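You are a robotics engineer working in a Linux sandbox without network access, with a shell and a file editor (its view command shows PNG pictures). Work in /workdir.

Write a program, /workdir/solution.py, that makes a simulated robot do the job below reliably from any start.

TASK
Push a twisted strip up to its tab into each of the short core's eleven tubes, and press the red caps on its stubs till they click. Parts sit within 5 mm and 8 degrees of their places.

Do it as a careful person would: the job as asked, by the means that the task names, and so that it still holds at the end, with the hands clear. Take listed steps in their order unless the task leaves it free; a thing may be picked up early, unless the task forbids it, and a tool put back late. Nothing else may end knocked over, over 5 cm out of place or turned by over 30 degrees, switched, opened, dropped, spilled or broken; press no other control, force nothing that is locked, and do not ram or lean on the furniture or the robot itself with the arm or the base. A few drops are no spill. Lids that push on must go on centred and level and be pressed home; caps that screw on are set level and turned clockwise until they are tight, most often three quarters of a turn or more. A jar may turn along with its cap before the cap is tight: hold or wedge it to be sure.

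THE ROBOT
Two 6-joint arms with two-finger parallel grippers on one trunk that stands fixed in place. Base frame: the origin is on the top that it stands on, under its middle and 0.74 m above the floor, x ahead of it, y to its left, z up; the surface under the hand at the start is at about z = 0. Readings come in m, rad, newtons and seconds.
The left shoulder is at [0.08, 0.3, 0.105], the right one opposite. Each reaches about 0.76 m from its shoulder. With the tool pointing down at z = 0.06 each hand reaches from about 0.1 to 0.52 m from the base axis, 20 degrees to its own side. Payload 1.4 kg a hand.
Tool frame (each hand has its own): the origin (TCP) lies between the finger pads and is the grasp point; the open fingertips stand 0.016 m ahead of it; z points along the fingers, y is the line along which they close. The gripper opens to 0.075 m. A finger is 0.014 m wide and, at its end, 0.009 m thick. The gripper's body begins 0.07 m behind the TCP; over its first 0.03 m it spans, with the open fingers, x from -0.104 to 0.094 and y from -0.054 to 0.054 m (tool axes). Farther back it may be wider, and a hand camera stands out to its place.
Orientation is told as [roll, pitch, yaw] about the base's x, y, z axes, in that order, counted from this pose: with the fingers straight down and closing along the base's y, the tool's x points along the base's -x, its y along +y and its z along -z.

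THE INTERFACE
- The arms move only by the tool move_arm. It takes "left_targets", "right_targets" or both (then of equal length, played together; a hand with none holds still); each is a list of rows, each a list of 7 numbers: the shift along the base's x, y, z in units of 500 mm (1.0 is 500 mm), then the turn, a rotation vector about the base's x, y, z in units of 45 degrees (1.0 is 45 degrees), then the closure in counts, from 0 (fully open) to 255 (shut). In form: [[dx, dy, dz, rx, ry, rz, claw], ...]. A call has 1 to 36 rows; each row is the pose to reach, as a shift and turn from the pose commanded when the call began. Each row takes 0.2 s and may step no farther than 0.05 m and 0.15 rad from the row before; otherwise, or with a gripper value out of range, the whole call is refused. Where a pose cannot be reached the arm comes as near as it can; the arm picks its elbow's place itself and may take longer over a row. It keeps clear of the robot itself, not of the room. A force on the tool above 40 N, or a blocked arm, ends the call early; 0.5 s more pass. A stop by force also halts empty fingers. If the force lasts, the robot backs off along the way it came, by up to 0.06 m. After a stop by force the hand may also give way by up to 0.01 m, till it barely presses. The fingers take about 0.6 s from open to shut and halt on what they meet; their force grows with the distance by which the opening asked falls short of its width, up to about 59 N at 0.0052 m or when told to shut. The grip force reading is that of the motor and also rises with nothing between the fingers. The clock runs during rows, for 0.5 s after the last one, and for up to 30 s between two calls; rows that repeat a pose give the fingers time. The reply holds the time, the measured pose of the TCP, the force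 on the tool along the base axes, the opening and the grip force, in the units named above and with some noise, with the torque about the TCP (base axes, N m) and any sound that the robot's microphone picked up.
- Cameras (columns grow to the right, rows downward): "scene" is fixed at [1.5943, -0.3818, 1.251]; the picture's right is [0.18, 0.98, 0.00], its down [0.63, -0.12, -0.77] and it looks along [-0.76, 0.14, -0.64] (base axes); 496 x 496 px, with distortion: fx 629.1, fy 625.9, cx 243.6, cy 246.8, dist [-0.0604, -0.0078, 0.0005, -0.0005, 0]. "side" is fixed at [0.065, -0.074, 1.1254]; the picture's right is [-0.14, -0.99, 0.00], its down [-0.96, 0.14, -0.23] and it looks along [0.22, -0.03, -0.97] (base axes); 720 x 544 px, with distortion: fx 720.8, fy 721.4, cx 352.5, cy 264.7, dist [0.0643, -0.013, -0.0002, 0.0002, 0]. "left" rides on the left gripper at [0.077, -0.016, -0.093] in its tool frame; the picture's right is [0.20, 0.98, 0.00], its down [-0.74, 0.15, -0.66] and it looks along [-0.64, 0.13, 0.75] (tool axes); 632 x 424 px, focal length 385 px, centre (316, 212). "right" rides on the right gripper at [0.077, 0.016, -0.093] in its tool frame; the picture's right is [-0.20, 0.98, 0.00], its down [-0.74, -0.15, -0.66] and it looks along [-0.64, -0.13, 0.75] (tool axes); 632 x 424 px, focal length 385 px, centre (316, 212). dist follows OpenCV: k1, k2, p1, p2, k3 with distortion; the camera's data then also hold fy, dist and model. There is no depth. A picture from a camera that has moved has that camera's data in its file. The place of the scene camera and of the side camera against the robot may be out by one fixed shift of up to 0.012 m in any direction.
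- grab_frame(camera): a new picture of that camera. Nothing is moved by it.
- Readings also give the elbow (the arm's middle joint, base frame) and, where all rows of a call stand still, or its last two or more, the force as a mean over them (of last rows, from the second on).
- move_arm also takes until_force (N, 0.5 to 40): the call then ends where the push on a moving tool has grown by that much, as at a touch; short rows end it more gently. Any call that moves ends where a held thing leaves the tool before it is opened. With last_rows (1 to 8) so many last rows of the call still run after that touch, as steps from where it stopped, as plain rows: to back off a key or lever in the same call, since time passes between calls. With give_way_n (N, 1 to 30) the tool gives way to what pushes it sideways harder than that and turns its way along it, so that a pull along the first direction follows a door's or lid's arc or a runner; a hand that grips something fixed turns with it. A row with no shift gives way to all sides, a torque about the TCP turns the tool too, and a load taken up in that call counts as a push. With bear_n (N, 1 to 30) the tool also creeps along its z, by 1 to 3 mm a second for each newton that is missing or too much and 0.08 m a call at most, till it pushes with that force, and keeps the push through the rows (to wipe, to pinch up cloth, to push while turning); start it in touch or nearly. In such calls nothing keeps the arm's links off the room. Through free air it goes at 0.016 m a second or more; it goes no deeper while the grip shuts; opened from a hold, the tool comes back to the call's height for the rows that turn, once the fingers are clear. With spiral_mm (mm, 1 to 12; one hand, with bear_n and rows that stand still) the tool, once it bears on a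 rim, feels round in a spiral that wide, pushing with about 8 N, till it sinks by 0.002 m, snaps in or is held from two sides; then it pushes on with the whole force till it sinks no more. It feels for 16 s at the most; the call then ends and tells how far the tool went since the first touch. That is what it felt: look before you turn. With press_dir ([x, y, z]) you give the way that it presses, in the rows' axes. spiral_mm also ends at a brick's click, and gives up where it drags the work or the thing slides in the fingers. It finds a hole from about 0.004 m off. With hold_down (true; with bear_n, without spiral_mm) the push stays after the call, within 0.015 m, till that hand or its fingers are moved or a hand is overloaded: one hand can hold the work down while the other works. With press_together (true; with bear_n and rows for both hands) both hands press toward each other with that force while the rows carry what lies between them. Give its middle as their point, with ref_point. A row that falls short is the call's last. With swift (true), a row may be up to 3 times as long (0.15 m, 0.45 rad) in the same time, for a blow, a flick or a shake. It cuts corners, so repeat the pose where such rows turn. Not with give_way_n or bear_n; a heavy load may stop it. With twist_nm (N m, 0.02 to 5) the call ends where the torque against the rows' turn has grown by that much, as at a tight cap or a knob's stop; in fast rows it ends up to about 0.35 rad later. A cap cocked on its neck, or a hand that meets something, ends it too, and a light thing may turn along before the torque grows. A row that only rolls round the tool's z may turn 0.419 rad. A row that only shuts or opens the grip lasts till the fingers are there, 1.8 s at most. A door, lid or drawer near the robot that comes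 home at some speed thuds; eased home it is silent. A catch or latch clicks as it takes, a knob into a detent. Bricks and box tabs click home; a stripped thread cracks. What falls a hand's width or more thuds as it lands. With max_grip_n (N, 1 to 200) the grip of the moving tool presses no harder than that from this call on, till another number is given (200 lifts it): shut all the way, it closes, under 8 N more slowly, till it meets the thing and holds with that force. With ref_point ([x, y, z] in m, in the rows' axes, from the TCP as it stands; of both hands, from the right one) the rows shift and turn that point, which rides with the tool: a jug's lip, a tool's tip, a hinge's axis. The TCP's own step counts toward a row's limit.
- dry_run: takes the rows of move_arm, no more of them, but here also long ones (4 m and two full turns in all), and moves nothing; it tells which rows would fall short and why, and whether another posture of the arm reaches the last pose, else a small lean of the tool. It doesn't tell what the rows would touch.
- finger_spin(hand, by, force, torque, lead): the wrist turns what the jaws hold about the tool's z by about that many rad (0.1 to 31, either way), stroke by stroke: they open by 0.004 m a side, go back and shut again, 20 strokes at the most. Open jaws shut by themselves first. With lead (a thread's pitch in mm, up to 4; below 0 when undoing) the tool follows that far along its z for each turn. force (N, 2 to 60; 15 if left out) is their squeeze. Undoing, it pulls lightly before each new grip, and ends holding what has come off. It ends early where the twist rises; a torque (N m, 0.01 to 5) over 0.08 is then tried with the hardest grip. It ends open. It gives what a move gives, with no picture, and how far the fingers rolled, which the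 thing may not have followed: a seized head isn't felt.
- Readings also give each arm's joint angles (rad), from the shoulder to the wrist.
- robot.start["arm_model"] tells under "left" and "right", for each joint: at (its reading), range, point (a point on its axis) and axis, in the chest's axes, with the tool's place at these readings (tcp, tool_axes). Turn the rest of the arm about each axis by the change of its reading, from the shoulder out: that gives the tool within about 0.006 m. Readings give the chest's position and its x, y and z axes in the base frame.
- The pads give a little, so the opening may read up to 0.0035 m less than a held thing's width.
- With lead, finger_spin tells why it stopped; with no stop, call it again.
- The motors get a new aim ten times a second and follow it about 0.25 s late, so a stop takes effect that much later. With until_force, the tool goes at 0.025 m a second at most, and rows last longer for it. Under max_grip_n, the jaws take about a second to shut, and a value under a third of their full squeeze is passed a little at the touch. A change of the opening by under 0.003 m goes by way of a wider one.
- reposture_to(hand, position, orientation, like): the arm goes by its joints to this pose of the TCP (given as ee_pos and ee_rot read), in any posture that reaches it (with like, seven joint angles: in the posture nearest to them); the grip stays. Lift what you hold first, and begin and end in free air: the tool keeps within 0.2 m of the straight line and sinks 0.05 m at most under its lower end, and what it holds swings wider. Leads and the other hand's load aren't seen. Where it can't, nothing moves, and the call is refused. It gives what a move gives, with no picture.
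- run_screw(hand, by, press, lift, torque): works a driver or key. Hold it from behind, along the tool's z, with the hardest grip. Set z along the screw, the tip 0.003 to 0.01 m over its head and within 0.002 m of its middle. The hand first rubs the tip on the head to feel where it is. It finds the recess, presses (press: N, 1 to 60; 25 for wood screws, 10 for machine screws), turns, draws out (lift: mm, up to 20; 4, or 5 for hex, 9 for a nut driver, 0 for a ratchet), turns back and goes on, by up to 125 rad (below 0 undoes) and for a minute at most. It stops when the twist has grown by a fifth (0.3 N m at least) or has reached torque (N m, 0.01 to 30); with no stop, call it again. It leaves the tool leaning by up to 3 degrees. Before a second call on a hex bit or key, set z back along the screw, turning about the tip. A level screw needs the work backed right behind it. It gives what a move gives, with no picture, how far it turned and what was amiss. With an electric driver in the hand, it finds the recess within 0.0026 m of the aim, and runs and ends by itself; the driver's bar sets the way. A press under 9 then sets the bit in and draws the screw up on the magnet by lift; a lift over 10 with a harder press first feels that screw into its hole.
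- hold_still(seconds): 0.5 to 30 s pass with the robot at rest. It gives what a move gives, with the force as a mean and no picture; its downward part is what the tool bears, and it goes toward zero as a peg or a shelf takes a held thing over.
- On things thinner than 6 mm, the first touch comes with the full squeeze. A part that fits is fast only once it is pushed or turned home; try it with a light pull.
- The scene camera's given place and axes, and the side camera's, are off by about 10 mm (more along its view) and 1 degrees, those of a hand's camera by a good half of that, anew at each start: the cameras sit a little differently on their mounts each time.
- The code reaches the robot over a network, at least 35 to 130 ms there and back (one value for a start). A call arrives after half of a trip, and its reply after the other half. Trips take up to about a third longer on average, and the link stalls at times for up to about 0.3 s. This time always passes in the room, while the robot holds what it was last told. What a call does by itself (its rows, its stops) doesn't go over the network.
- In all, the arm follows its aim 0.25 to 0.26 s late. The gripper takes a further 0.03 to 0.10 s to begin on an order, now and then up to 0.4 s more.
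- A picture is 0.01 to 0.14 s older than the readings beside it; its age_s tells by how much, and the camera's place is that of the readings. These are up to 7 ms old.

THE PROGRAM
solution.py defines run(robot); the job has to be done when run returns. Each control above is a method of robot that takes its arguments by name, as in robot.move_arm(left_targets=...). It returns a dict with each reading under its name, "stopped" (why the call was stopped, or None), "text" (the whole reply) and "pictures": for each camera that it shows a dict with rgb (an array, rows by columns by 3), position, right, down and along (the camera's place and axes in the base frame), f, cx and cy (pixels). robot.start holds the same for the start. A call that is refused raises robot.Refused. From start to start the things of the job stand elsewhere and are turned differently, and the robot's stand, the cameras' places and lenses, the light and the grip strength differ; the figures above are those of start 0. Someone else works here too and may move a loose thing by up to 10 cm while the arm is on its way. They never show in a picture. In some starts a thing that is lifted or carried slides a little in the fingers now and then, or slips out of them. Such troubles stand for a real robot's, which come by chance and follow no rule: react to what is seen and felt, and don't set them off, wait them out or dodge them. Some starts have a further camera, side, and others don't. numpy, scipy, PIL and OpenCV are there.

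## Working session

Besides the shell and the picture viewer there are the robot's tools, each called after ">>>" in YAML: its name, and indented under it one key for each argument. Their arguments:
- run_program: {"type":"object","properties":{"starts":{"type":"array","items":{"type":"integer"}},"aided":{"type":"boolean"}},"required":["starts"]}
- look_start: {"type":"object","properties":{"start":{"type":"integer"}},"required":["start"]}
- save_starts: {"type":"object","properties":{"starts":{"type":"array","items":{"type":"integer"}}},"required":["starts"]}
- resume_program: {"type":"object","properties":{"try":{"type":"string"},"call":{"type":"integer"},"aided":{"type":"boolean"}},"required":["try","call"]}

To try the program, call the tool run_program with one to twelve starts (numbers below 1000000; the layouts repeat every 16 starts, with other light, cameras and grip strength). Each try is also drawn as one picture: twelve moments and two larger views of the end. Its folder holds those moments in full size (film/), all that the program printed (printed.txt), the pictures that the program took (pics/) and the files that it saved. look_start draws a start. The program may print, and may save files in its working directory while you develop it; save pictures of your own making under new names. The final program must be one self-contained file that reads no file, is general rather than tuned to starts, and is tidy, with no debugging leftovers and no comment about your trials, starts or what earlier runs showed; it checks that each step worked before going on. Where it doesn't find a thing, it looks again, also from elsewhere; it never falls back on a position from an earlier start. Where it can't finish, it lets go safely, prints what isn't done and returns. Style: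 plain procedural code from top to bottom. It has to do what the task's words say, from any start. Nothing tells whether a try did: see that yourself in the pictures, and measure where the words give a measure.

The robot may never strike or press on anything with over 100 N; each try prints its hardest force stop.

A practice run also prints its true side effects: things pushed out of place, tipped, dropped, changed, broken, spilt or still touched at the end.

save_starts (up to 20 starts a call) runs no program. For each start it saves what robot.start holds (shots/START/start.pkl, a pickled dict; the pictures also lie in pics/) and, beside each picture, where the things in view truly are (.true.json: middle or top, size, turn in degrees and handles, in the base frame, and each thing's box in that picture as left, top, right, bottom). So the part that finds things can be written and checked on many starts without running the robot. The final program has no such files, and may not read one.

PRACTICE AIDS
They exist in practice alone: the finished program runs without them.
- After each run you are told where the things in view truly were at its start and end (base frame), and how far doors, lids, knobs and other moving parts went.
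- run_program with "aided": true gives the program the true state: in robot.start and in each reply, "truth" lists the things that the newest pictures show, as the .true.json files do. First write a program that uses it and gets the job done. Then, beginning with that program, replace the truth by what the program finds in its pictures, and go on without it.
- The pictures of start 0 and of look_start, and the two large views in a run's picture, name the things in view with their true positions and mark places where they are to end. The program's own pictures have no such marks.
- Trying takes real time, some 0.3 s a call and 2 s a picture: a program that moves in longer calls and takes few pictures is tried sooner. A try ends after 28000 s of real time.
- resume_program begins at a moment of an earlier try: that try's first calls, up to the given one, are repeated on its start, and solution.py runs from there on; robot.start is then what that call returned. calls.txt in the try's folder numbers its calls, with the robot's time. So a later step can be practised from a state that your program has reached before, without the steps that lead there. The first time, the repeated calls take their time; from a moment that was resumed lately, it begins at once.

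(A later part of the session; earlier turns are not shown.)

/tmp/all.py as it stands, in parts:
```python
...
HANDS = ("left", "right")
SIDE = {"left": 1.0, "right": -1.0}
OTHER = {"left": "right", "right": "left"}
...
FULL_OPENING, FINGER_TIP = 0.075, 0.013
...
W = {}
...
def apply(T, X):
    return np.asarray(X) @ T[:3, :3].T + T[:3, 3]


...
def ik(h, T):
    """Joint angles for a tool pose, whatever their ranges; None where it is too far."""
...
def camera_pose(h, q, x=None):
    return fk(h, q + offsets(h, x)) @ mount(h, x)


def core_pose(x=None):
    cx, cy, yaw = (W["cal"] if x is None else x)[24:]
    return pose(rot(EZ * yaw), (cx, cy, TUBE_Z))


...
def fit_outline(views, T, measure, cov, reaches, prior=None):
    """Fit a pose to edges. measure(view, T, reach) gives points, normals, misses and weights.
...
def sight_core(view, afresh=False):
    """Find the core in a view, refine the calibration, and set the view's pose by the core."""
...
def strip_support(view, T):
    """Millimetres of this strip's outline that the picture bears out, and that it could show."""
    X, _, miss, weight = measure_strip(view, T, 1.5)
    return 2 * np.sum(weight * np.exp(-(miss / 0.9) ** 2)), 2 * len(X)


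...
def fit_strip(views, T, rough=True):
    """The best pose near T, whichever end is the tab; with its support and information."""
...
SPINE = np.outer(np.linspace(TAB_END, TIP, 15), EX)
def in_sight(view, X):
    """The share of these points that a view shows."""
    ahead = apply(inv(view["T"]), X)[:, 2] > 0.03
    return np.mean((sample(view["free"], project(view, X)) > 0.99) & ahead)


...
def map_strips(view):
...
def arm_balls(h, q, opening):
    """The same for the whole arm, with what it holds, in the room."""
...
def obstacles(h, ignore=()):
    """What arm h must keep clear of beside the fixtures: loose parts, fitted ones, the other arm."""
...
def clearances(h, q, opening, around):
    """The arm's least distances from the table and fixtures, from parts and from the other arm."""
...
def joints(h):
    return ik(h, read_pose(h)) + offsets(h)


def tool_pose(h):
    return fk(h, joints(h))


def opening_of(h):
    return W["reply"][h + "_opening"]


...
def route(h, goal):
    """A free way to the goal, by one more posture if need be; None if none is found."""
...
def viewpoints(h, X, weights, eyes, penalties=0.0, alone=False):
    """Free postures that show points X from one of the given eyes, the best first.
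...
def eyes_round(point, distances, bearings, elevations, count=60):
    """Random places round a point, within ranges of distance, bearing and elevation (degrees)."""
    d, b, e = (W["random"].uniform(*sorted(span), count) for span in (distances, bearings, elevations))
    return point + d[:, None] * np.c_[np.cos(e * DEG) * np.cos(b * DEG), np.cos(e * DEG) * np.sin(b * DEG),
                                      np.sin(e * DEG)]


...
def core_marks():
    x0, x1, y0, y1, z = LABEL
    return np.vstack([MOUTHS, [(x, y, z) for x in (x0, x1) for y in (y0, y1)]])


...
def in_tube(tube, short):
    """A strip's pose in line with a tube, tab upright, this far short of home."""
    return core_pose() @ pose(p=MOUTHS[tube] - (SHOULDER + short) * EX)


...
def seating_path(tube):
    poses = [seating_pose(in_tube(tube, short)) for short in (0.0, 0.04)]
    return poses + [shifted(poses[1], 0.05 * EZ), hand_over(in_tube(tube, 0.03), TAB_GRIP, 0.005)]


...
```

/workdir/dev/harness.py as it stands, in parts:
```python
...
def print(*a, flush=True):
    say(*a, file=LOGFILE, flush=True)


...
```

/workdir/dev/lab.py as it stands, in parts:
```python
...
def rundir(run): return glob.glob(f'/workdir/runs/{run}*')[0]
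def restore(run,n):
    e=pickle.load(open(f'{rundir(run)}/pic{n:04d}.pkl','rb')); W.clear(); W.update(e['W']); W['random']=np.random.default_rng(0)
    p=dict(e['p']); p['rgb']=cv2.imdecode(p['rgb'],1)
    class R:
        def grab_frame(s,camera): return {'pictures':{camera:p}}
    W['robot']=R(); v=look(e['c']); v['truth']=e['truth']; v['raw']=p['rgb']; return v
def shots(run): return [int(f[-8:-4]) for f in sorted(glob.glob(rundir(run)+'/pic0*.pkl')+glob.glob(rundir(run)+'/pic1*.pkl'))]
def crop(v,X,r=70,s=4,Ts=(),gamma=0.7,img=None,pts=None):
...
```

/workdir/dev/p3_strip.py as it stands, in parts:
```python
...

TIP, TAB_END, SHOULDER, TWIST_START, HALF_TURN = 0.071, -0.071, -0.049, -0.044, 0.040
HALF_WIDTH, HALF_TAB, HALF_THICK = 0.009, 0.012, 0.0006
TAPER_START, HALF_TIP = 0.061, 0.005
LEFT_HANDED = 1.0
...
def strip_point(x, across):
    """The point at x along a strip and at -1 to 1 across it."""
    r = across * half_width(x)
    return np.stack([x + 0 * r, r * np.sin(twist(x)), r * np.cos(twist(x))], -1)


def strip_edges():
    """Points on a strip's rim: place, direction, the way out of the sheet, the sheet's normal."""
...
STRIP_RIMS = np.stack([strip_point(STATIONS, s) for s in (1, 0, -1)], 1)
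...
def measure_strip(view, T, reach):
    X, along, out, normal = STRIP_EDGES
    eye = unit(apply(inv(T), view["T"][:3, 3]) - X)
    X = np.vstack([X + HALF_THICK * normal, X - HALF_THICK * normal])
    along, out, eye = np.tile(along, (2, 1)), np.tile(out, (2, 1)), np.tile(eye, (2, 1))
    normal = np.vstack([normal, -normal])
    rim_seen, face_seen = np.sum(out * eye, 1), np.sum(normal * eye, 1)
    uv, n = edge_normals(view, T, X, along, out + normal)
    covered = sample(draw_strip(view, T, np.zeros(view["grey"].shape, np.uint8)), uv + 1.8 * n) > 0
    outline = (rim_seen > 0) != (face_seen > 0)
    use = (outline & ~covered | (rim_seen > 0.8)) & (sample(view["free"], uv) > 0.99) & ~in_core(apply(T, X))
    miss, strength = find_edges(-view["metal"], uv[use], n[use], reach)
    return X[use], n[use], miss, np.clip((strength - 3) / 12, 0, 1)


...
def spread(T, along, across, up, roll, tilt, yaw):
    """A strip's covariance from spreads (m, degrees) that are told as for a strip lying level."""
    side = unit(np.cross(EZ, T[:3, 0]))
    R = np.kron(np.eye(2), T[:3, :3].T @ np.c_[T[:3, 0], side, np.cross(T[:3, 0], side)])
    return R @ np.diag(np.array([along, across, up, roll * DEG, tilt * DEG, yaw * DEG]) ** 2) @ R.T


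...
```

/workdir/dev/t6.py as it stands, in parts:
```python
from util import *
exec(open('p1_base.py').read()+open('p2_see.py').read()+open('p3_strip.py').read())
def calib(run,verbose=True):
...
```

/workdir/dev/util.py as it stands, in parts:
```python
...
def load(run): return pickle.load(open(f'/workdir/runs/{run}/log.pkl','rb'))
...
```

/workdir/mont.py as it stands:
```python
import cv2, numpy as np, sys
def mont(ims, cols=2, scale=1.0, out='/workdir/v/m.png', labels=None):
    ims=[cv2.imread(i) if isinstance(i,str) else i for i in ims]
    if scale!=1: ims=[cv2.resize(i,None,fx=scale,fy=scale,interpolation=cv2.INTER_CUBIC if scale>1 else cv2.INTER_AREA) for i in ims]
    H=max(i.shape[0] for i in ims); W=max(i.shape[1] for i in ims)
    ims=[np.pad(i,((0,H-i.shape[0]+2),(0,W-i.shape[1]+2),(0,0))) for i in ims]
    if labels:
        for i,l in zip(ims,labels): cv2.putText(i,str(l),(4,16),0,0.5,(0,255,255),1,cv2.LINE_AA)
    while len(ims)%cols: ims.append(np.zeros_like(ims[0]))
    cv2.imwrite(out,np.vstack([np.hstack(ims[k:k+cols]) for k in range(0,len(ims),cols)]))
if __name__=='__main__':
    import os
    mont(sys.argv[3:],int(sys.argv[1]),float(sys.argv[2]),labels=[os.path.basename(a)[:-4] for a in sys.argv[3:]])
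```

View /workdir/start0/pics/000_scene.png

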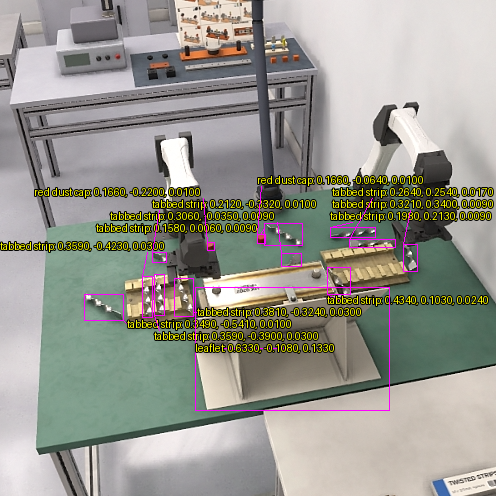

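```bash
cd /workdir/runs; cat 007_start4/dbg.txt | cut -c1-220; ls 007_start4 008_start4 009_start4; ls /workdir/shots; cat /workdir/shots/4/pics/*scene*.true.json | head -c 3000
```

```text
16 found True True [0.354,-0.015,-0.019] [-0.3,0.9,-0.4,1.0,1.8,-1.8] 
28 found True True [0.356,-0.012,-0.011] [-0.4,0.4,-0.0,1.7,1.4,-0.5] 
47   strip [0.355,0.371,0.03] -0.2037 -5.328 202 True 
47   strip [0.354,0.34,0.029] -0.4828 -0.6698 198 False 
47   strip [0.322,0.475,0.011] 48.44 47.71 151 True 
47   strip [0.212,0.356,0.011] 90.3 47.68 221 False 
47   strip [0.186,0.166,0.016] 59.72 47.62 250 True 
47   strip [0.274,0.035,0.005] -15.98 46.74 256 True 
47   strip [0.298,-0.09,0.01] -129.3 0.9524 171 True 
47   strip [0.285,-0.181,0.011] -178.1 9.857 254 True 
47   strip [0.351,-0.263,0.028] 0.6976 -0.7896 210 False 
47   strip [0.346,-0.364,0.029] -1.057 14.01 209 False 
47   strip [0.337,-0.421,0.009] 5.703 -6.767 253 True 
47   cap [0.326,0.121,0.003] True 
47   cap [0.191,-0.138,0.005] True 
47 checkpoint; sim 153.7 real 170 cpu 59
47 chose 0 left [0.322,0.475,0.011] 48.44 47.71 False 
49 close True 197.6 [0.326,0.48,0.005] 47.98 46.67 d0049_close.jpg
49 plan -0.004066 {'x': -0.063, 'depth': 0.001, 'pitch': 0.2618, 'way': 1.0, 'lean': 0.0, 'opening': 0.0262} 16 False 
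55 at grasp [0.9,0.6,-0.0,-0.2,5.5,6.2] None 
56 shut 0.0006 52.9 [-0.9,1.9,0.2,-15.6,0.6,6.7] 
61 grip True 158 210 [-1.9,0.9,2.7,-0.4,1.1,-0.6] d0061_grip.jpg
64 off 0.002975 
65 enter None [-0.8, 1.6, -1.0] [-0.1,1.2,0.3,0.0,0.1,0.3] 
66 grip True 106 160 [0.466,-0.223,-0.313,0.181,-0.141,-0.285] d0066_grip.jpg
66 tip [-71.7,0.7,0.2] 
67 in None 0.01664 [-1.1, 1.0, -1.6] [-3.1,1.4,-1.6,0.9,0.7,-0.1] 
74   >> stopped in row 4 (left hand): the force on the tool changed by as much as was asked; the commanded pose now lies on the row's line, as far along as th
74 seat stopped in row 4 (left hand): the force on the tool changed by as much as was asked; the commanded pose now lies on the row's line, as far along as the tool got 0.0006 [1.0, 0.0, 0.0] [11.0,1.7,-8.1,-8.0,0.8,4.4]
78 after True d0078_after.jpg
79 after True d0079_after.jpg
79 checkpoint; sim 208.8 real 228 cpu 65
79 chose 1 left [0.355,0.371,0.03] -0.2037 -5.328 False 
81 close True 187.6 [0.358,0.371,0.029] -0.7506 -2.126 d0081_close.jpg
81 plan 0 {'x': -0.063, 'depth': 0.001, 'pitch': 0.2618, 'way': 1.0, 'lean': 0.0, 'opening': 0.0149} 0.654 False 
85 at grasp [-0.7,-0.2,0.2,2.7,2.5,-1.7] None 
86 shut 0.0006 52.9 [-0.7,0.3,0.5,-2.0,0.3,-0.7] 
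91 grip True 207 302 [-1.2,-0.4,-0.5,-0.3,-1.1,0.2] d0091_grip.jpg
92 off 0.002604 
93 enter None [0.2, 1.1, -0.1] [0.2,1.2,-0.4,0.3,-0.3,0.0] 
94 grip True 142 216 [0.125,0.163,-0.371,0.153,0.317,0.32] d0094_grip.jpg
94 tip [-71.7,2.2,-1.1] 
95 in None 0.01512 [-1.2, 2.0, -1.1] [-3.1,1.2,-1.2,0.6,0.5,0.4] 
102   >> stopped in row 3 (left hand): the force on the tool changed by as much as was asked; the commanded pose now lies on the row's line, as far along as th
102 seat stopped in row 3 (left hand): the force on the tool changed by as much as was asked; the commanded pose now lies on the row's line, as far along as the tool got 0.0011 [0.9, -1.4, 0.0] [14.5,3.3,-10.1,-6.7,12.7,
106 after True d0106_after.jpg
107 after True d0107_after.jpg
107 checkpoint; sim 247.1 real 267 cpu 69
107 chose 2 left [0.357,0.338,0.029] -0.6959 0.3847 False 
109 close True 188 [0.358,0.338,0.028] -0.8058 -1.763 d0109_close.jpg
109 plan 0 {'x': -0.063, 'depth': 0.001, 'pitch': 0.0873, 'way': 1.0, 'lean': 0.0, 'opening': 0.0147} 0.2258 False 
114 at grasp [-0.1,-0.3,0.4,0.9,-2.8,0.4] None 
115 shut 0.0008 52.5 [-0.1,0.1,0.4,1.9,-0.8,0.4] 
120 grip True 159 192 [-1.5,0.0,0.5,-0.4,-0.3,-0.3] d0120_grip.jpg
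122 off 0.00122 
123 enter None [-0.4, 1.4, -1.4] [0.571,0.967,0.852,0.069,0.132,0.287] 
124 grip True 108 124 [1.6,0.1,-0.6,-0.7,0.2,0.3] d0124_grip.jpg
124 tip [-69.8,2.1,-0.5] 
125 in None 0.02237 [-0.9, -0.2, -0.1] [-5.0,1.8,-1.9,0.5,1.1,-0.2] 
131   >> stopped in row 9 (left hand): the force on the tool changed by as much as was asked; the commanded pose now lies on the row's line, as far along as th
131 seat stopped in row 9 (left hand): the force on the tool changed by as much as was asked; the commanded pose now lies on the row's line, as far along as the tool got 0.0005 [-0.1, 0.0, 1.0] [0.9,1.8,-1.1,-6.5,2.7,2.7
135 after True d0135_after.jpg
136 after True d0136_after.jpg
136 checkpoint; sim 287.8 real 308 cpu 72
136 chose 3 right [0.186,0.166,0.016] 59.72 47.62 False 
139 close True 153.2 [0.19,0.167,0.012] 59.91 49.27 d0139_close.jpg
139 plan 0.002428 {'x': -0.063, 'depth': 0.001, 'pitch': 0.0873, 'way': 1.0, 'lean': 0.0, 'opening': 0.0272} 16 False 
145 at grasp [0.5,1.0,-1.2,-2.6,-0.6,2.1] None 
146 shut 0.0009 53.5 [-0.8,2.7,-1.0,-11.9,-11.3,-4.2] 
exit
149 checkpoint; sim 310.2 real 329 cpu 77
007_start4:
calls.txt
d0049_close.jpg
d0061_grip.jpg
d0066_grip.jpg
d0078_after.jpg
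d0079_after.jpg
d0081_close.jpg
d0091_grip.jpg
d0094_grip.jpg
d0106_after.jpg
d0107_after.jpg
d0109_close.jpg
d0120_grip.jpg
d0124_grip.jpg
d0135_after.jpg
d0136_after.jpg
d0139_close.jpg
dbg.txt
film
film.png
pic0004.pkl
pic0006.pkl
pic0008.pkl
pic0010.pkl
pic0012.pkl
pic0014.pkl
pic0016.pkl
pic0018.pkl
pic0020.pkl
pic0022.pkl
pic0024.pkl
pic0026.pkl
pic0028.pkl
pic0030.pkl
pic0032.pkl
pic0034.pkl
pic0037.pkl
pic0039.pkl
pic0041.pkl
pic0043.pkl
pic0045.pkl
pic0047.pkl
pic0049.pkl
pic0061.pkl
pic0066.pkl
pic0078.pkl
pic0079.pkl
pic0081.pkl
pic0091.pkl
pic0094.pkl
pic0106.pkl
pic0107.pkl
pic0109.pkl
pic0120.pkl
pic0124.pkl
pic0135.pkl
pic0136.pkl
pic0139.pkl
pics
printed.txt
solution.py
state0047.pkl
state0079.pkl
state0107.pkl
state0136.pkl
state0149.pkl

008_start4:
calls.txt
d0102_v.jpg
d0113_v.jpg
dbg.txt
film
film.png
pic0102.pkl
pic0113.pkl
pics
printed.txt
solution.py
state0113.pkl

009_start4:
calls.txt
d0101_own.jpg
d0116_own.jpg
d0121_own.jpg
d0136_own.jpg
dbg.txt
film
film.png
pic0097.pkl
pic0101.pkl
pic0114.pkl
pic0116.pkl
pic0121.pkl
pic0134.pkl
pic0136.pkl
pics
printed.txt
solution.py
state0136.pkl
0
1
10
11
12
13
14
15
2
3
4
5
6
7
8
9
{"time_s": 0.0, "things": [{"name": "tabbed strip", "centre": [0.359, 0.377, 0.03], "size": [0.142, 0.018, 0.024], "yaw": 0.0, "tilt": 0, "foot_top_z": [0.018, 0.042], "box": [195, 130, 238, 150]}, {"name": "tabbed strip", "centre": [0.359, 0.344, 0.03], "size": [0.142, 0.018, 0.024], "yaw": 0.0, "tilt": 0, "foot_top_z": [0.018, 0.042], "box": [200, 138, 244, 157]}, {"name": "tabbed strip", "centre": [0.326, 0.483, 0.009], "size": [0.142, 0.018, 0.024], "yaw": 49.0, "tilt": 132, "foot_top_z": [-0.006, 0.024], "box": [183, 114, 199, 146]}, {"name": "tabbed strip", "centre": [0.216, 0.361, 0.009], "size": [0.142, 0.018, 0.024],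 "yaw": 91.0, "tilt": 132, "foot_top_z": [-0.006, 0.024], "box": [164, 150, 190, 184]}, {"name": "tabbed strip", "centre": [0.281, 0.038, 0.009], "size": [0.142, 0.018, 0.024], "yaw": -15.0, "tilt": 132, "foot_top_z": [-0.006, 0.024], "box": [226, 226, 281, 241]}, {"name": "tabbed strip", "centre": [0.191, 0.169, 0.009], "size": [0.142, 0.018, 0.024], "yaw": 61.0, "tilt": 132, "foot_top_z": [-0.006, 0.024], "box": [193, 193, 203, 237]}, {"name": "tabbed strip", "centre": [0.291, -0.174, 0.01], "size": [0.142, 0.018, 0.024], "yaw": -178.0, "tilt": 169, "foot_top_z": [-0.006, 0.026]}, {"name": "tabbed strip", "centre": [0.359, -0.257, 0.03], "size": [0.142, 0.018, 0.024], "yaw": 0.0, "tilt": 0, "foot_top_z": [0.018, 0.042], "box": [326, 290, 379, 322]}, {"name": "tabbed strip", "centre": [0.303, -0.083, 0.01], "size": [0.142, 0.018, 0.024], "yaw": -129.0, "tilt": 2, "foot_top_z": [-0.004, 0.025], "box": [282, 237, 292, 290]}, {"name": "tabbed strip", "centre": [0.347, -0.412, 0.01], "size": [0.142, 0.018, 0.024], "yaw": 6.0, "tilt": 2, "foot_top_z": [-0.004, 0.025], "box": [367, 349, 417, 390]}, {"name": "tabbed strip", "centre": [0.359, -0.356, 0.03], "size": [0.142, 0.018, 0.024], "yaw": 0.0, "tilt": 0, "foot_top_z": [0.018, 0.042], "box": [354, 324, 409, 359]}, {"name": "red dust cap", "centre": [0.33, 0.121, 0.01], "size": [0.024, 0.024, 0.019], "yaw": -37.0, "tilt": 0, "foot_top_z": [0.0, 0.019], "box": [249, 199, 258, 210]}, {"name": "red dust cap", "centre": [0.2, -0.138, 0.01], "size": [0.024, 0.024, 0.019], "yaw": 11.0, "tilt": 0, "foot_top_z": [0.0, 0.019], "box": [258, 294, 268, 307]}, {"name": "leaflet", "centre": [0.639, -0.005, 0.133], "size": [0.42, 0.193, 0.265], "yaw": -90.0, "tilt": 0, "foot_top_z": [0.0, 0.265], "box": [301, 63, 488, 234]}]}
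```

```bash
cd /workdir/runs; python ../mont.py 2 0.62 007_start4/d0091_grip.jpg 007_start4/d0094_grip.jpg 007_start4/d0135_after.jpg 007_start4/d0136_after.jpg 009_start4/d0116_own.jpg 009_start4/d0136_own.jpg; cat 009_start4/dbg.txt | cut -c1-200
```

```text
97 before [([0.389, 0.107, 0.043], 0.0, 4), ([0.391, 0.135, 0.043], 0.0, 177)] 
100 ready [-70.1,-0.2,7.2] [-0.2,-37.9,-0.2] [-1.2,0.9,-0.6] 0 
101 own True d0101_own.jpg
102 24 [-65.3,-0.0,6.1] [0.3,-38.0,0.0] [-0.6,0.2,0.7] 0 
103 21 [-60.8,-0.0,7.1] [0.4,-38.1,0.2] [-0.8,0.8,-1.2] 0 
104 18 [-57.3,0.4,7.0] [-0.0,-38.0,0.0] [-1.8,-0.5,0.2] 0 
105 15 [-56.0,0.3,7.0] [-0.0,-38.0,0.0] [-0.6,0.5,-0.1] 0 
106 12 [-52.8,0.0,6.6] [0.0,-37.8,-0.0] [-0.8,0.6,-0.1] 0 
107 9 [-48.8,-0.4,7.1] [-0.3,-38.3,-0.0] [0.0,0.1,-0.6] 0 
108 6 [-45.9,-0.0,6.8] [-0.2,-38.3,0.0] [-1.3,0.2,0.0] 0 
109 3 [-42.5,0.3,7.0] [-0.2,-38.3,0.0] [-1.9,1.3,-0.6] 0 
110 0 [-40.3,0.5,7.1] [-0.2,-38.3,0.0] [-0.8,-0.4,-0.2] 0 
111 -3 [-37.0,0.5,6.7] [-0.2,-38.3,0.0] [-0.5,0.5,-0.3] 0 
112 -6 [-35.6,1.0,6.0] [-0.1,-37.6,-0.2] [-3.0,0.9,-0.1] 0 
113 -9 [-35.1,1.0,5.7] [-0.1,-36.8,-0.6] [-4.1,0.3,2.9] 0 
114 after [([0.409, 0.107, 0.044], -1.0, 16), ([0.391, 0.135, 0.043], 0.0, 177)] 
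116 own True d0116_own.jpg
120 ready [-69.9,3.2,7.1] [0.2,-37.9,-0.1] [-0.2,0.1,-0.2] 0.0001 
121 own True d0121_own.jpg
122 24 [-64.5,3.2,5.6] [0.1,-38.1,-0.0] [1.0,-1.4,-0.6] 0.0001 
123 21 [-61.3,3.0,6.9] [-0.3,-37.9,0.3] [-0.2,-0.3,-0.6] 0.0001 
124 18 [-58.4,2.8,7.1] [0.2,-38.0,0.2] [-0.8,0.6,-0.5] 0.0001 
125 15 [-54.8,3.1,7.2] [0.1,-38.0,-0.2] [-0.9,1.6,-0.5] 0.0001 
126 12 [-52.8,3.5,6.7] [0.1,-37.9,-0.3] [0.3,1.1,-0.3] 0.0001 
127 9 [-49.5,2.7,6.7] [-0.4,-38.0,-0.1] [-0.5,0.4,-0.5] 0.0001 
128 6 [-45.5,2.6,7.2] [-0.1,-37.9,0.4] [-1.1,0.3,0.2] 0.0001 
129 3 [-42.8,3.0,6.8] [0.0,-37.9,0.5] [-1.7,-0.8,-0.5] 0.0001 
130 0 [-40.0,3.0,7.2] [0.0,-38.0,0.6] [-0.8,0.8,-1.0] 0.0001 
131 -3 [-36.9,3.1,7.2] [-0.0,-37.9,0.5] [-1.5,0.9,-0.1] 0.0001 
132 -6 [-36.4,2.7,5.3] [-0.2,-37.2,0.0] [-2.3,0.8,-0.2] 0.0001 
133 -9 [-36.2,3.1,4.2] [-0.2,-36.7,-0.3] [-3.5,0.6,-0.4] 0.0001 
134 after [([0.409, 0.107, 0.042], 0.0, 15), ([0.409, 0.135, 0.043], 0.0, 180)] 
136 own True d0136_own.jpg
136 checkpoint; sim 265.4 real 232 cpu 2
```

View /workdir/v/m.png

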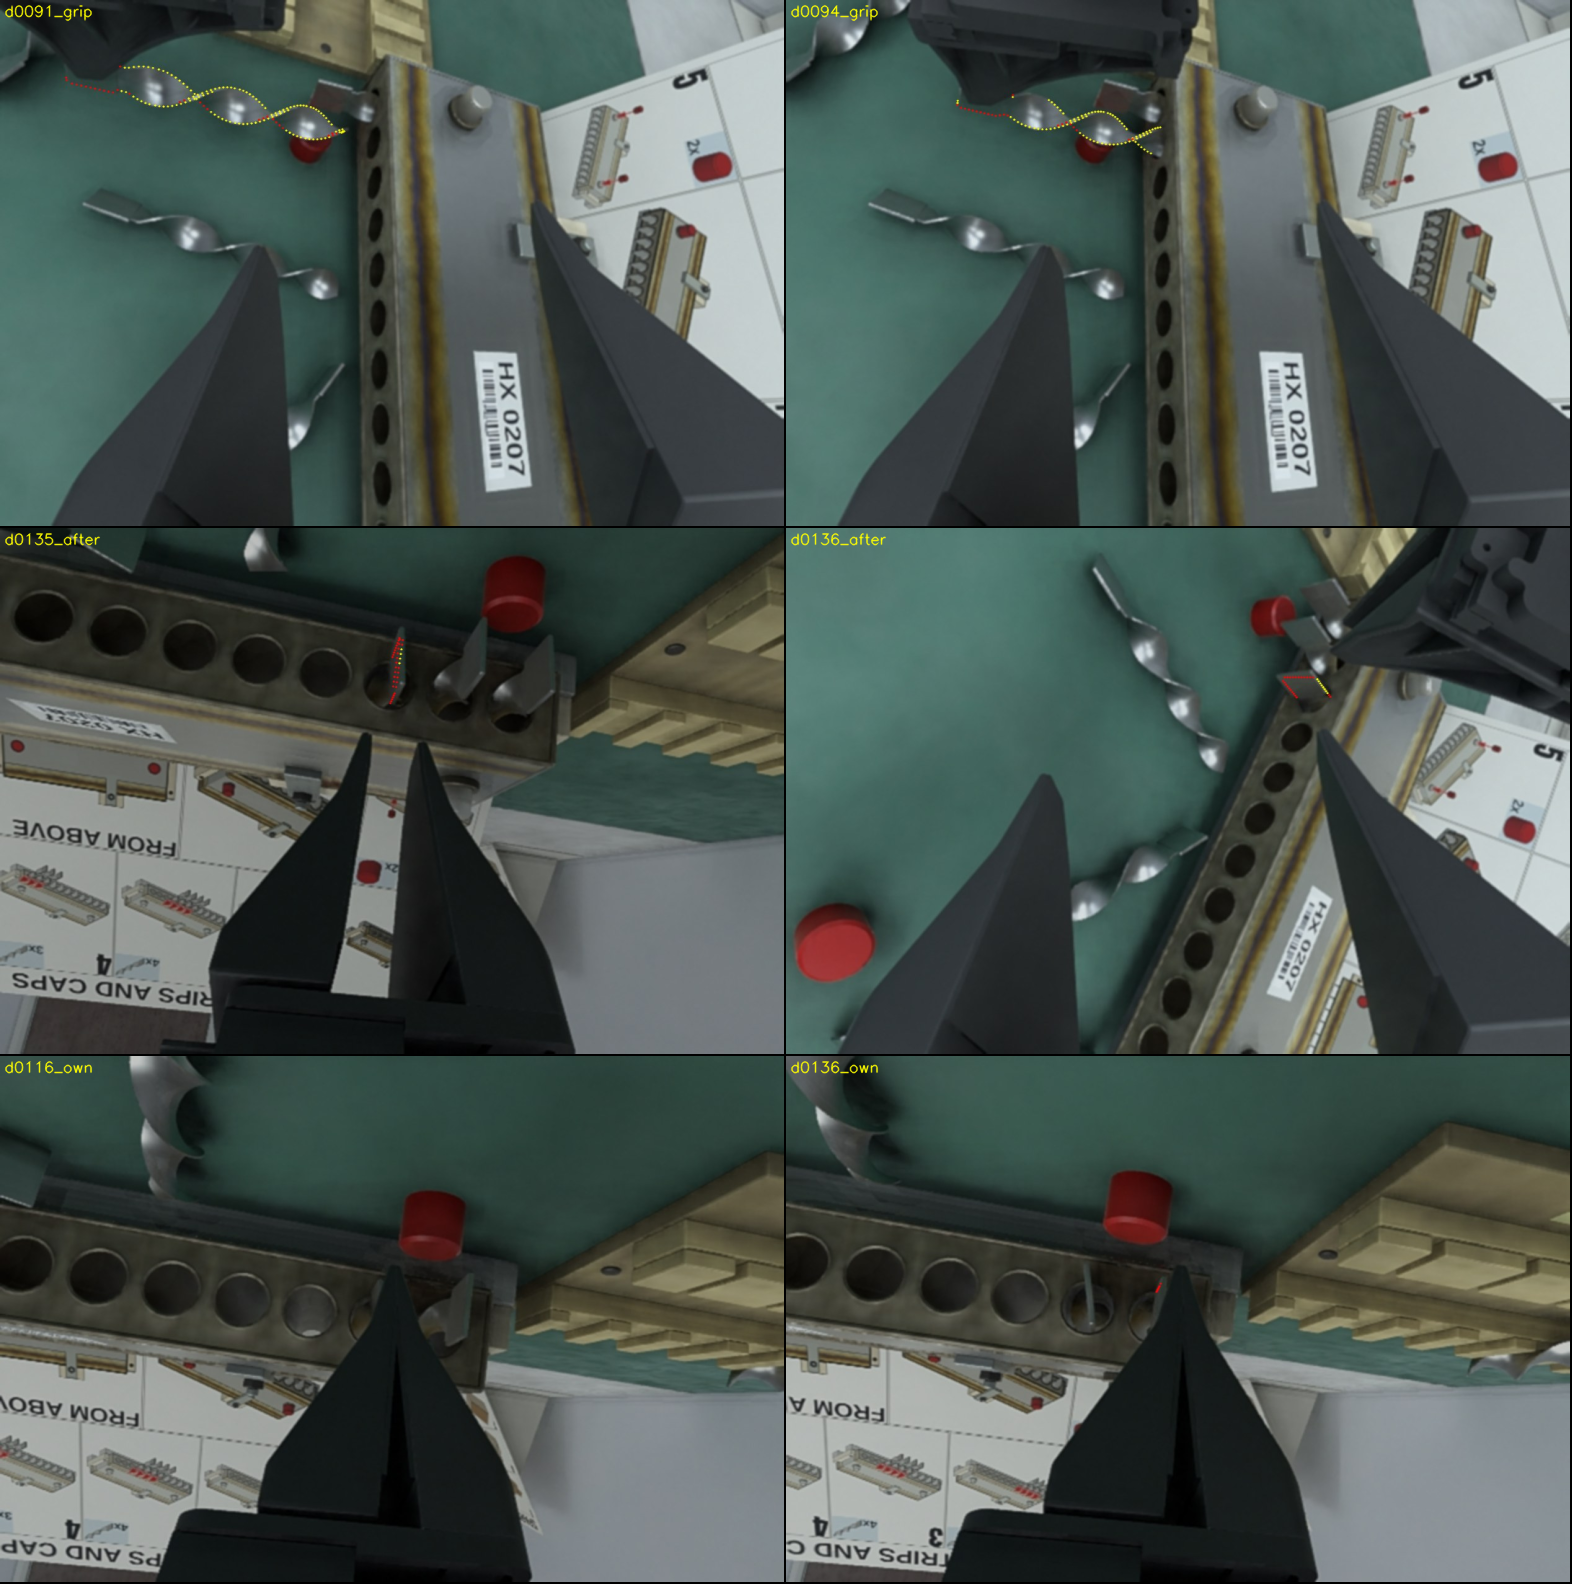

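```bash
cd /workdir/dev; cat > t19.py <<'EOF'
from lab import *
ims=[]
for n in (4,6,8,10,12,14,16,18,20,22,24,26):
    v=restore('007',n); ims.append(v['raw'][:,:,::-1].copy())
mont(ims,3,0.8,labels=(4,6,8,10,12,14,16,18,20,22,24,26))
EOF
python t19.py; ls /workdir/v | head -50
```

```text
a.png
m.png
n.png
scene.png
side0.png
side1.png
side2.png
side3.png
```

View /workdir/v/m.png

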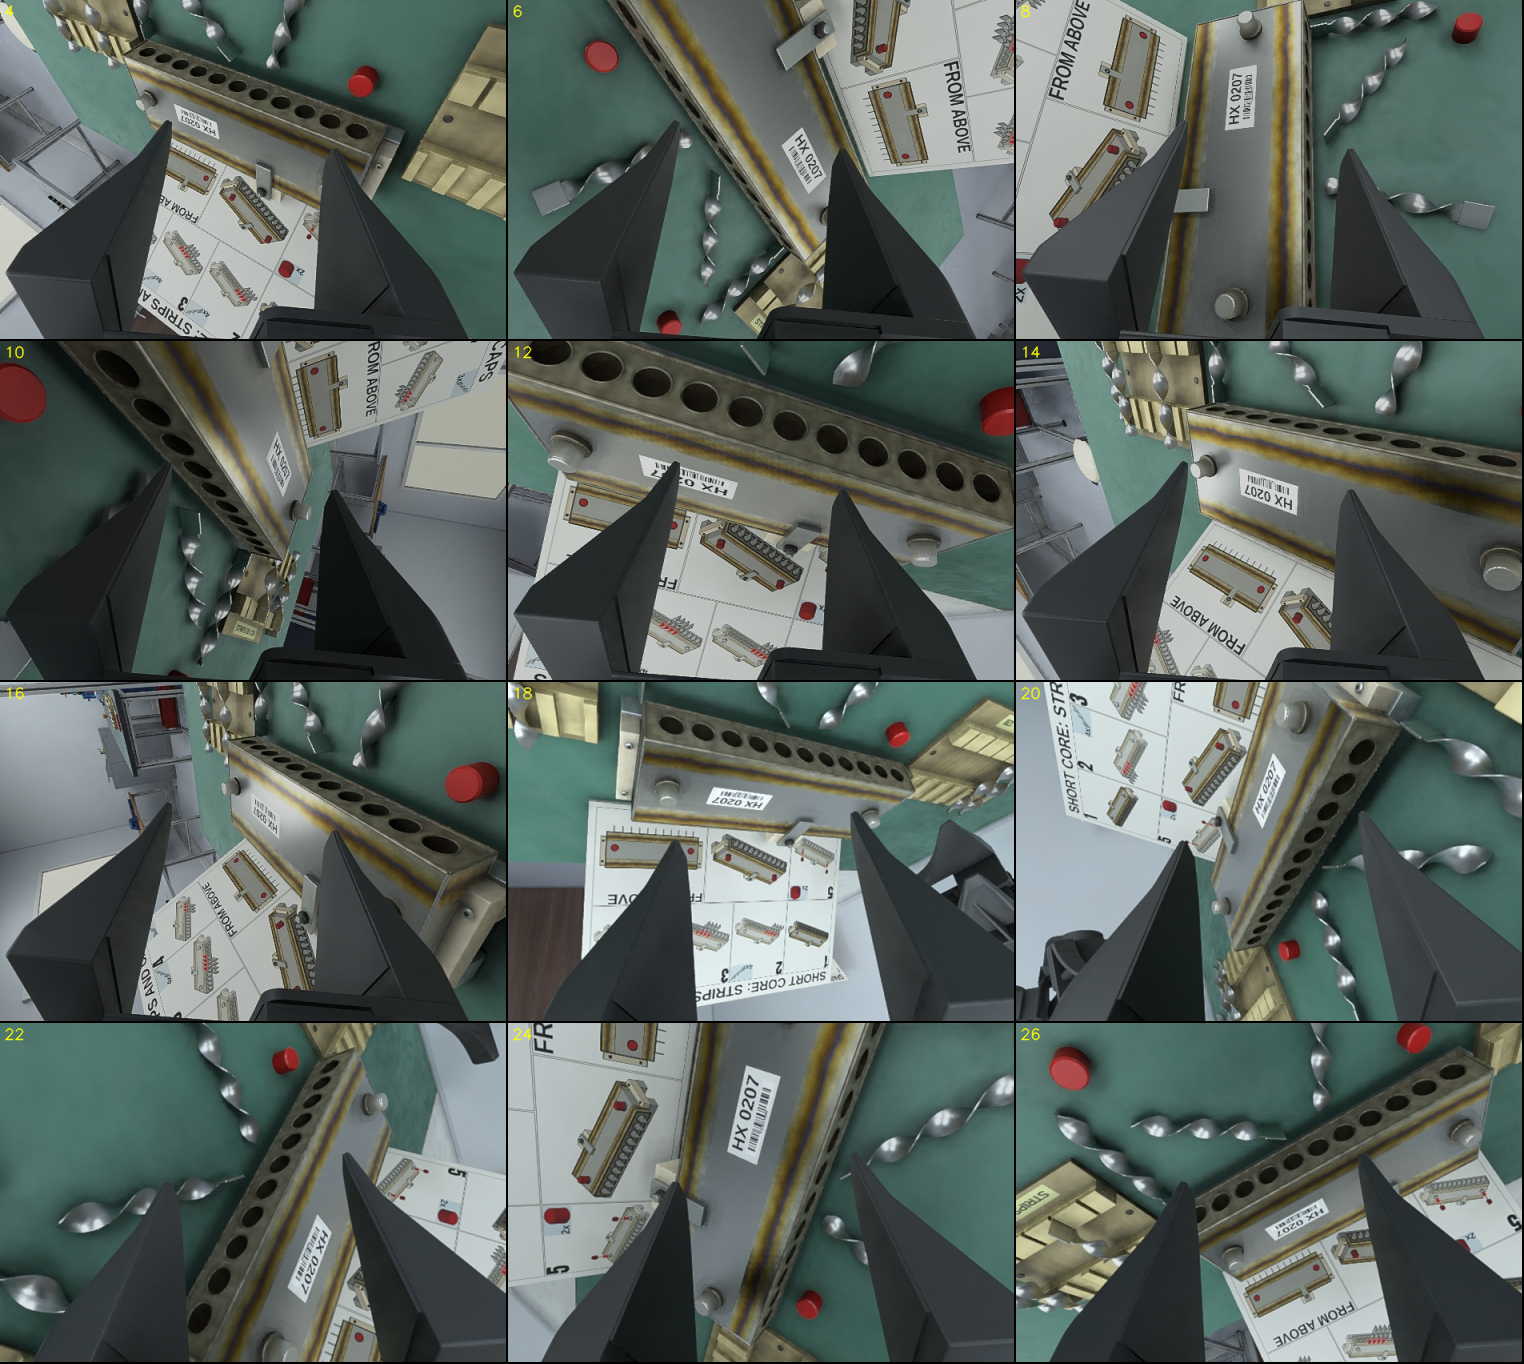

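```bash
cd /workdir/dev; cat > t20.py <<'EOF'
from lab import *
ims=[]
for n in (8,20,22,26,79,136):
    v=restore('007',n); W['strips']=[]; map_strips(v)
    for s in W['strips']:
        T=s['T']
        if s['support']>140 and np.linalg.norm(T[:3,3]-v['T'][:3,3])<0.27:
            print(n,s['support'],T[:3,3])
            for x in (0.06,-0.055):
                if in_sight(v,apply(T,[(x,0,0)]))==1: ims.append(crop(v,apply(T,(x,0,0)),36,4,[T]))
mont(ims[:20],5,1)
EOF
python t20.py
```

```text
22 189.26696686648853 [ 0.296 -0.092  0.012]
```

View /workdir/v/m.png

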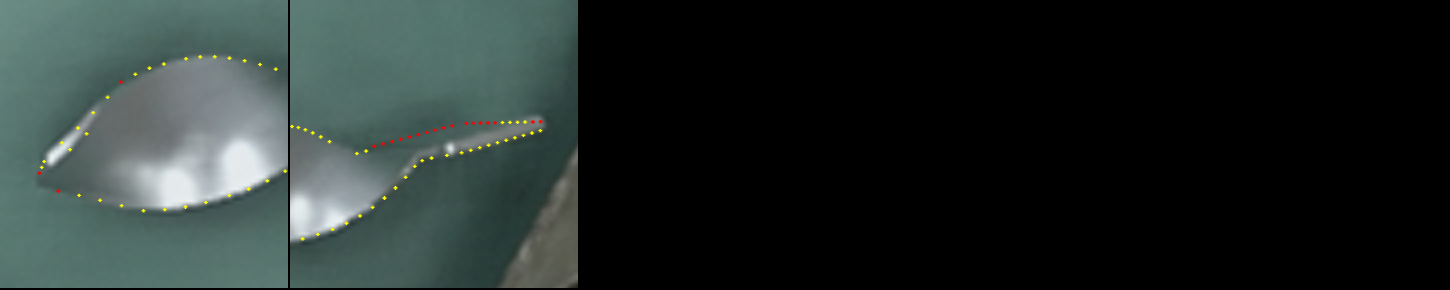

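```bash
cd /workdir/dev; cat > t20.py <<'EOF'
from lab import *
ims=[]; data=[]
for n in shots('007'):
    v=restore('007',n)
    st=pickle.load(open(rundir('007')+'/state0047.pkl','rb'))
    if n<30: W['cal']=st['cal']; v['T']=camera_pose(v['hand'],v['q']); sight_core(v); W['strips']=st['strips']
    for s in W['strips']:
        T=s['T']
        if np.linalg.norm(T[:3,3]-v['T'][:3,3])<0.28 and in_sight(v,apply(T,SPINE))>0.8:
            sup,T,_=fit_strip([v],T); pos=strip_support(v,T)[1]
            if sup<0.6*pos: continue
            print(n,round(sup),pos,T[:3,3]); data.append((n,v['T'],T))
            for x in (0.062,):
                if in_sight(v,apply(T,[(x,0,0)]))==1: ims.append(crop(v,apply(T,(x,0,0)),30,4,[T]))
pickle.dump(data,open('fits.pkl','wb'))
mont(ims[:30],6,1)
EOF
python t20.py
```

```text
43 120 154 [ 0.284 -0.178  0.01 ]
47 198 328 [ 0.373 -0.364  0.029]
49 198 250 [0.326 0.48  0.005]
66 198 290 [0.278 0.034 0.008]
79 202 288 [0.279 0.034 0.007]
81 188 274 [0.358 0.371 0.029]
81 198 278 [0.357 0.338 0.029]
109 188 282 [0.358 0.338 0.028]
120 239 346 [0.279 0.035 0.006]
124 241 344 [0.279 0.035 0.006]
136 239 346 [0.279 0.035 0.005]
139 153 198 [0.19  0.167 0.012]
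```

View /workdir/v/m.png

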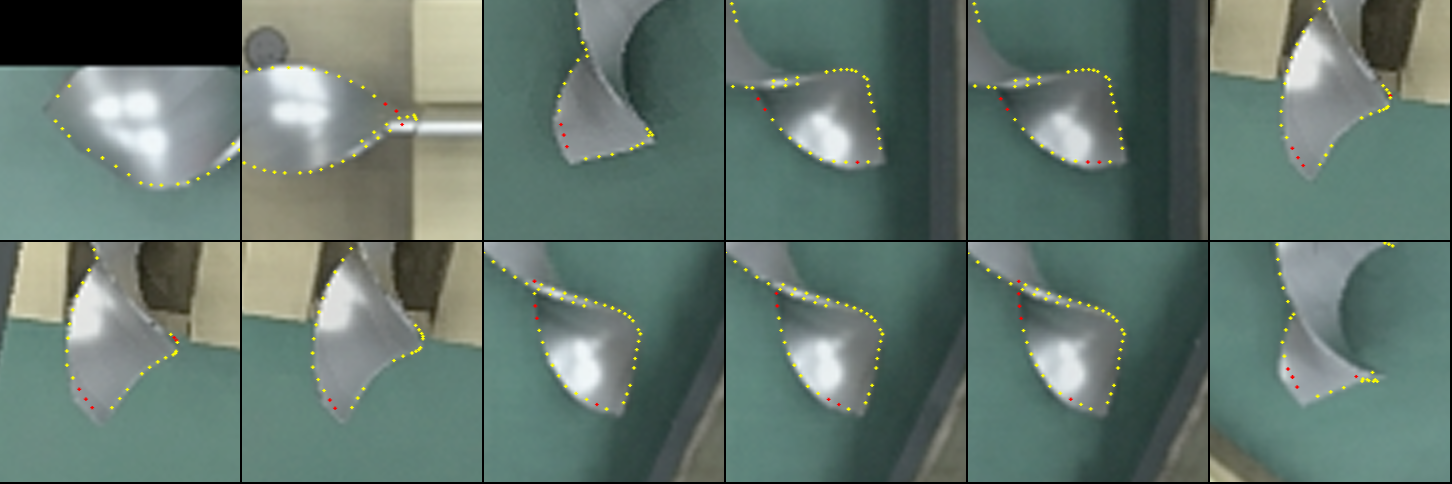

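```bash
cd /workdir/dev; python - <<'EOF'
s=open('p3_strip.py').read()
s=s.replace("HALF_WIDTH, HALF_TAB, HALF_THICK = 0.009, 0.012, 0.0006\n","HALF_WIDTH, HALF_TAB, HALF_THICK, HALF_TAB_THICK = 0.009, 0.012, 0.0006, 0.001\n")
s=s.replace("    X = np.vstack([X + HALF_THICK * normal, X - HALF_THICK * normal])\n","    thick = np.where(X[:, :1] < SHOULDER, HALF_TAB_THICK, HALF_THICK)\n    X = np.vstack([X + thick * normal, X - thick * normal])\n")
open('p3_strip.py','w').write(s)
EOF
cat > t21.py <<'EOF'
import lab
from lab import *
data=[]
for n in shots('007'):
    v=restore('007',n)
    if n<30: continue
    Ts=[s['T'] for s in pickle.load(open(rundir('007')+'/state0047.pkl','rb'))['strips']] if n<48 else [s['T'] for s in W['strips']]
    for h in HANDS:
        if W['held'][h]: Ts.append(tool_pose(h)@W['held'][h]['grip'])
    for T in Ts:
        if np.linalg.norm(T[:3,3]-v['T'][:3,3])<0.34 and in_sight(v,apply(T,SPINE))>0.7:
            sup,T,_=fit_strip([v],T); pos=strip_support(v,T)[1]
            if sup>0.6*pos: data.append((v,T))
print(len(data))
def total():
    lab.STRIP_EDGES=lab.strip_edges(); lab.STATIONS=np.r_[lab.TAB_END, lab.SHOULDER - 1e-6, lab.SHOULDER, np.linspace(lab.TWIST_START, lab.TIP, 39)]
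    lab.STRIP_RIMS=np.stack([strip_point(lab.STATIONS, s) for s in (1, 0, -1)], 1)
    t=p=0
    for v,T in data:
        S,_,_=fit_outline([v],T,measure_strip,spread(T,0.004,0.004,0.006,20,5,5),(2,1.5,1.5)); a,b=strip_support(v,S); t+=a;p+=b
    return t-0.4*p
best=total(); print(best)
for rnd in range(2):
  for k,d in (('HALF_TIP',0.0005),('TAPER_START',0.002),('HALF_THICK',0.0001),('HALF_TAB_THICK',0.0002),('TWIST_START',0.001),('HALF_TURN',0.0003),('HALF_WIDTH',0.0002),('HALF_TAB',0.0003)):
    x0=getattr(lab,k); r=[]
    for j in range(-3,4):
        setattr(lab,k,x0+j*d); r.append(total())
    j=int(np.argmax(r))-3; setattr(lab,k,x0+j*d); print(k,round(x0+j*d,5),np.round(r),flush=True)
EOF
time python t21.py
```

```text
32
2864.5490700569567
HALF_TIP 0.0065 [2812. 2824. 2843. 2865. 2888. 2905. 2922.]
TAPER_START 0.063 [2828. 2865. 2895. 2922. 2941. 2935. 2894.]
HALF_THICK 0.0007 [2294. 2545. 2765. 2941. 3031. 3021. 2894.]
HALF_TAB_THICK 0.001 [2728. 2830. 2973. 3031. 2912. 2797. 2742.]
TWIST_START -0.045 [2802. 3032. 3115. 3031. 2856. 2706. 2522.]
HALF_TURN 0.04 [2746. 2893. 3027. 3115. 3109. 3055. 2977.]
HALF_WIDTH 0.009 [2499. 2868. 3101. 3115. 2915. 2546. 2095.]
HALF_TAB 0.0117 [3076. 3095. 3115. 3115. 3109. 3085. 3060.]
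HALF_TIP 0.006 [3080. 3105. 3116. 3115. 3095. 3083. 3062.]
TAPER_START 0.063 [3006. 3049. 3090. 3116. 3108. 3058. 3025.]
HALF_THICK 0.0007 [2665. 2875. 3037. 3116. 3094. 2959. 2722.]
HALF_TAB_THICK 0.001 [2784. 2908. 3070. 3116. 2982. 2787. 2770.]
TWIST_START -0.045 [2610. 2836. 3060. 3116. 3008. 2830. 2681.]
HALF_TURN 0.04 [2760. 2909. 3034. 3116. 3093. 3038. 2952.]
HALF_WIDTH 0.009 [2502. 2874. 3090. 3116. 2921. 2557. 2109.]
HALF_TAB 0.012 [3046. 3079. 3100. 3116. 3117. 3105. 3083.]
real	1m9.802s
user	1m9.130s
sys	0m0.355s
```

```bash
cd /workdir/dev; sed -i 's/0.071, -0.071, -0.049, -0.044, 0.040/0.071, -0.071, -0.049, -0.045, 0.040/; s/0.009, 0.012, 0.0006, 0.001/0.009, 0.012, 0.0007, 0.001/; s/TAPER_START, HALF_TIP = 0.061, 0.005/TAPER_START, HALF_TIP = 0.063, 0.006/' p3_strip.py; sed -n 5,9p p3_strip.py
cat > t22.py <<'EOF'
from lab import *
W.update(pickle.load(open(rundir('007')+'/state0149.pkl','rb')))
h,tube='right',3
print(tool_pose(h)[:3,3],joints(h),joints('left'),tool_pose('left')[:3,3])
eye, strip = OTHER[h], tool_pose(h) @ W["held"][h]["grip"]
spine = apply(strip, SPINE[4:])
tab = apply(in_tube(tube, 0), STRIP_RIMS[:2].reshape(-1, 3))
marks = apply(core_pose(), core_marks())
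X = np.vstack([spine, tab, marks])
weights = np.r_[np.full(len(spine), 3.0), np.full(len(tab), 2.0), np.ones(len(marks))]
middle = apply(in_tube(tube, 0.04), (SHOULDER, 0, 0))
eyes = eyes_round(middle, (0.17, 0.32), (95 * SIDE[eye], 150 * SIDE[eye]), (20, 55), 110)
later = np.vstack([arm_balls(h, ik(h, T), 0.02) for T in seating_path(tube) if ik(h, T) is not None])
t=time.time()
for q in viewpoints(eye, X, weights, eyes, 0.8 * np.linalg.norm(eyes - middle, axis=1)):
    balls = arm_balls(eye, q, FULL_OPENING)
    print(q,np.min(cdist(balls[:, :3], later[:, :3]) - balls[:, 3:] - later[:, 3]), route(eye,q) is not None,time.time()-t)
print(clearances('left',joints('left'),opening_of('left'),obstacles('left')))
EOF
python t22.py | head -30; tail -5 ../runs/007_start4/calls.txt | cut -c1-300
```

```text
TIP, TAB_END, SHOULDER, TWIST_START, HALF_TURN = 0.071, -0.071, -0.049, -0.045, 0.040
HALF_WIDTH, HALF_TAB, HALF_THICK, HALF_TAB_THICK = 0.009, 0.012, 0.0007, 0.001
TAPER_START, HALF_TIP = 0.063, 0.006
LEFT_HANDED = 1.0
[0.203 0.045 0.056] [1.109 0.448 1.535 1.122 0.083 1.121] [ 0.002 -0.451  1.55   1.396  0.     0.004] [0.265 0.3   0.289]
[ 0.102  0.283  1.94   1.299  1.204 -0.546] 0.024169218280195068 True 1.3431346416473389
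[-0.119  0.468  1.636  1.366  0.91  -0.245] -0.010486217923380127 True 1.4293012619018555
[-0.126  0.009  1.95   1.094  0.703  0.74 ] -0.010761856045122767 True 1.6126599311828613
[-0.114  0.139  2.096  1.145  1.048  0.551] 0.0001648389516045387 True 1.7168691158294678
[-0.245  0.262  1.594  1.413  0.543  0.645] -0.01961196314852423 True 1.8440783023834229
[-0.244  0.377  1.494  1.422  0.797  0.596] -0.04698790248599533 True 1.985323429107666
[-0.157  0.173  1.714  1.429  0.701  0.693] -0.012644412753425052 True 2.035085678100586
[0.025 0.208 0.119]
145 303.0 s move_arm
146 304.4 s move_arm
147 306.1 s move_arm
148 309.1 s move_arm
149 310.2 s move_arm
```

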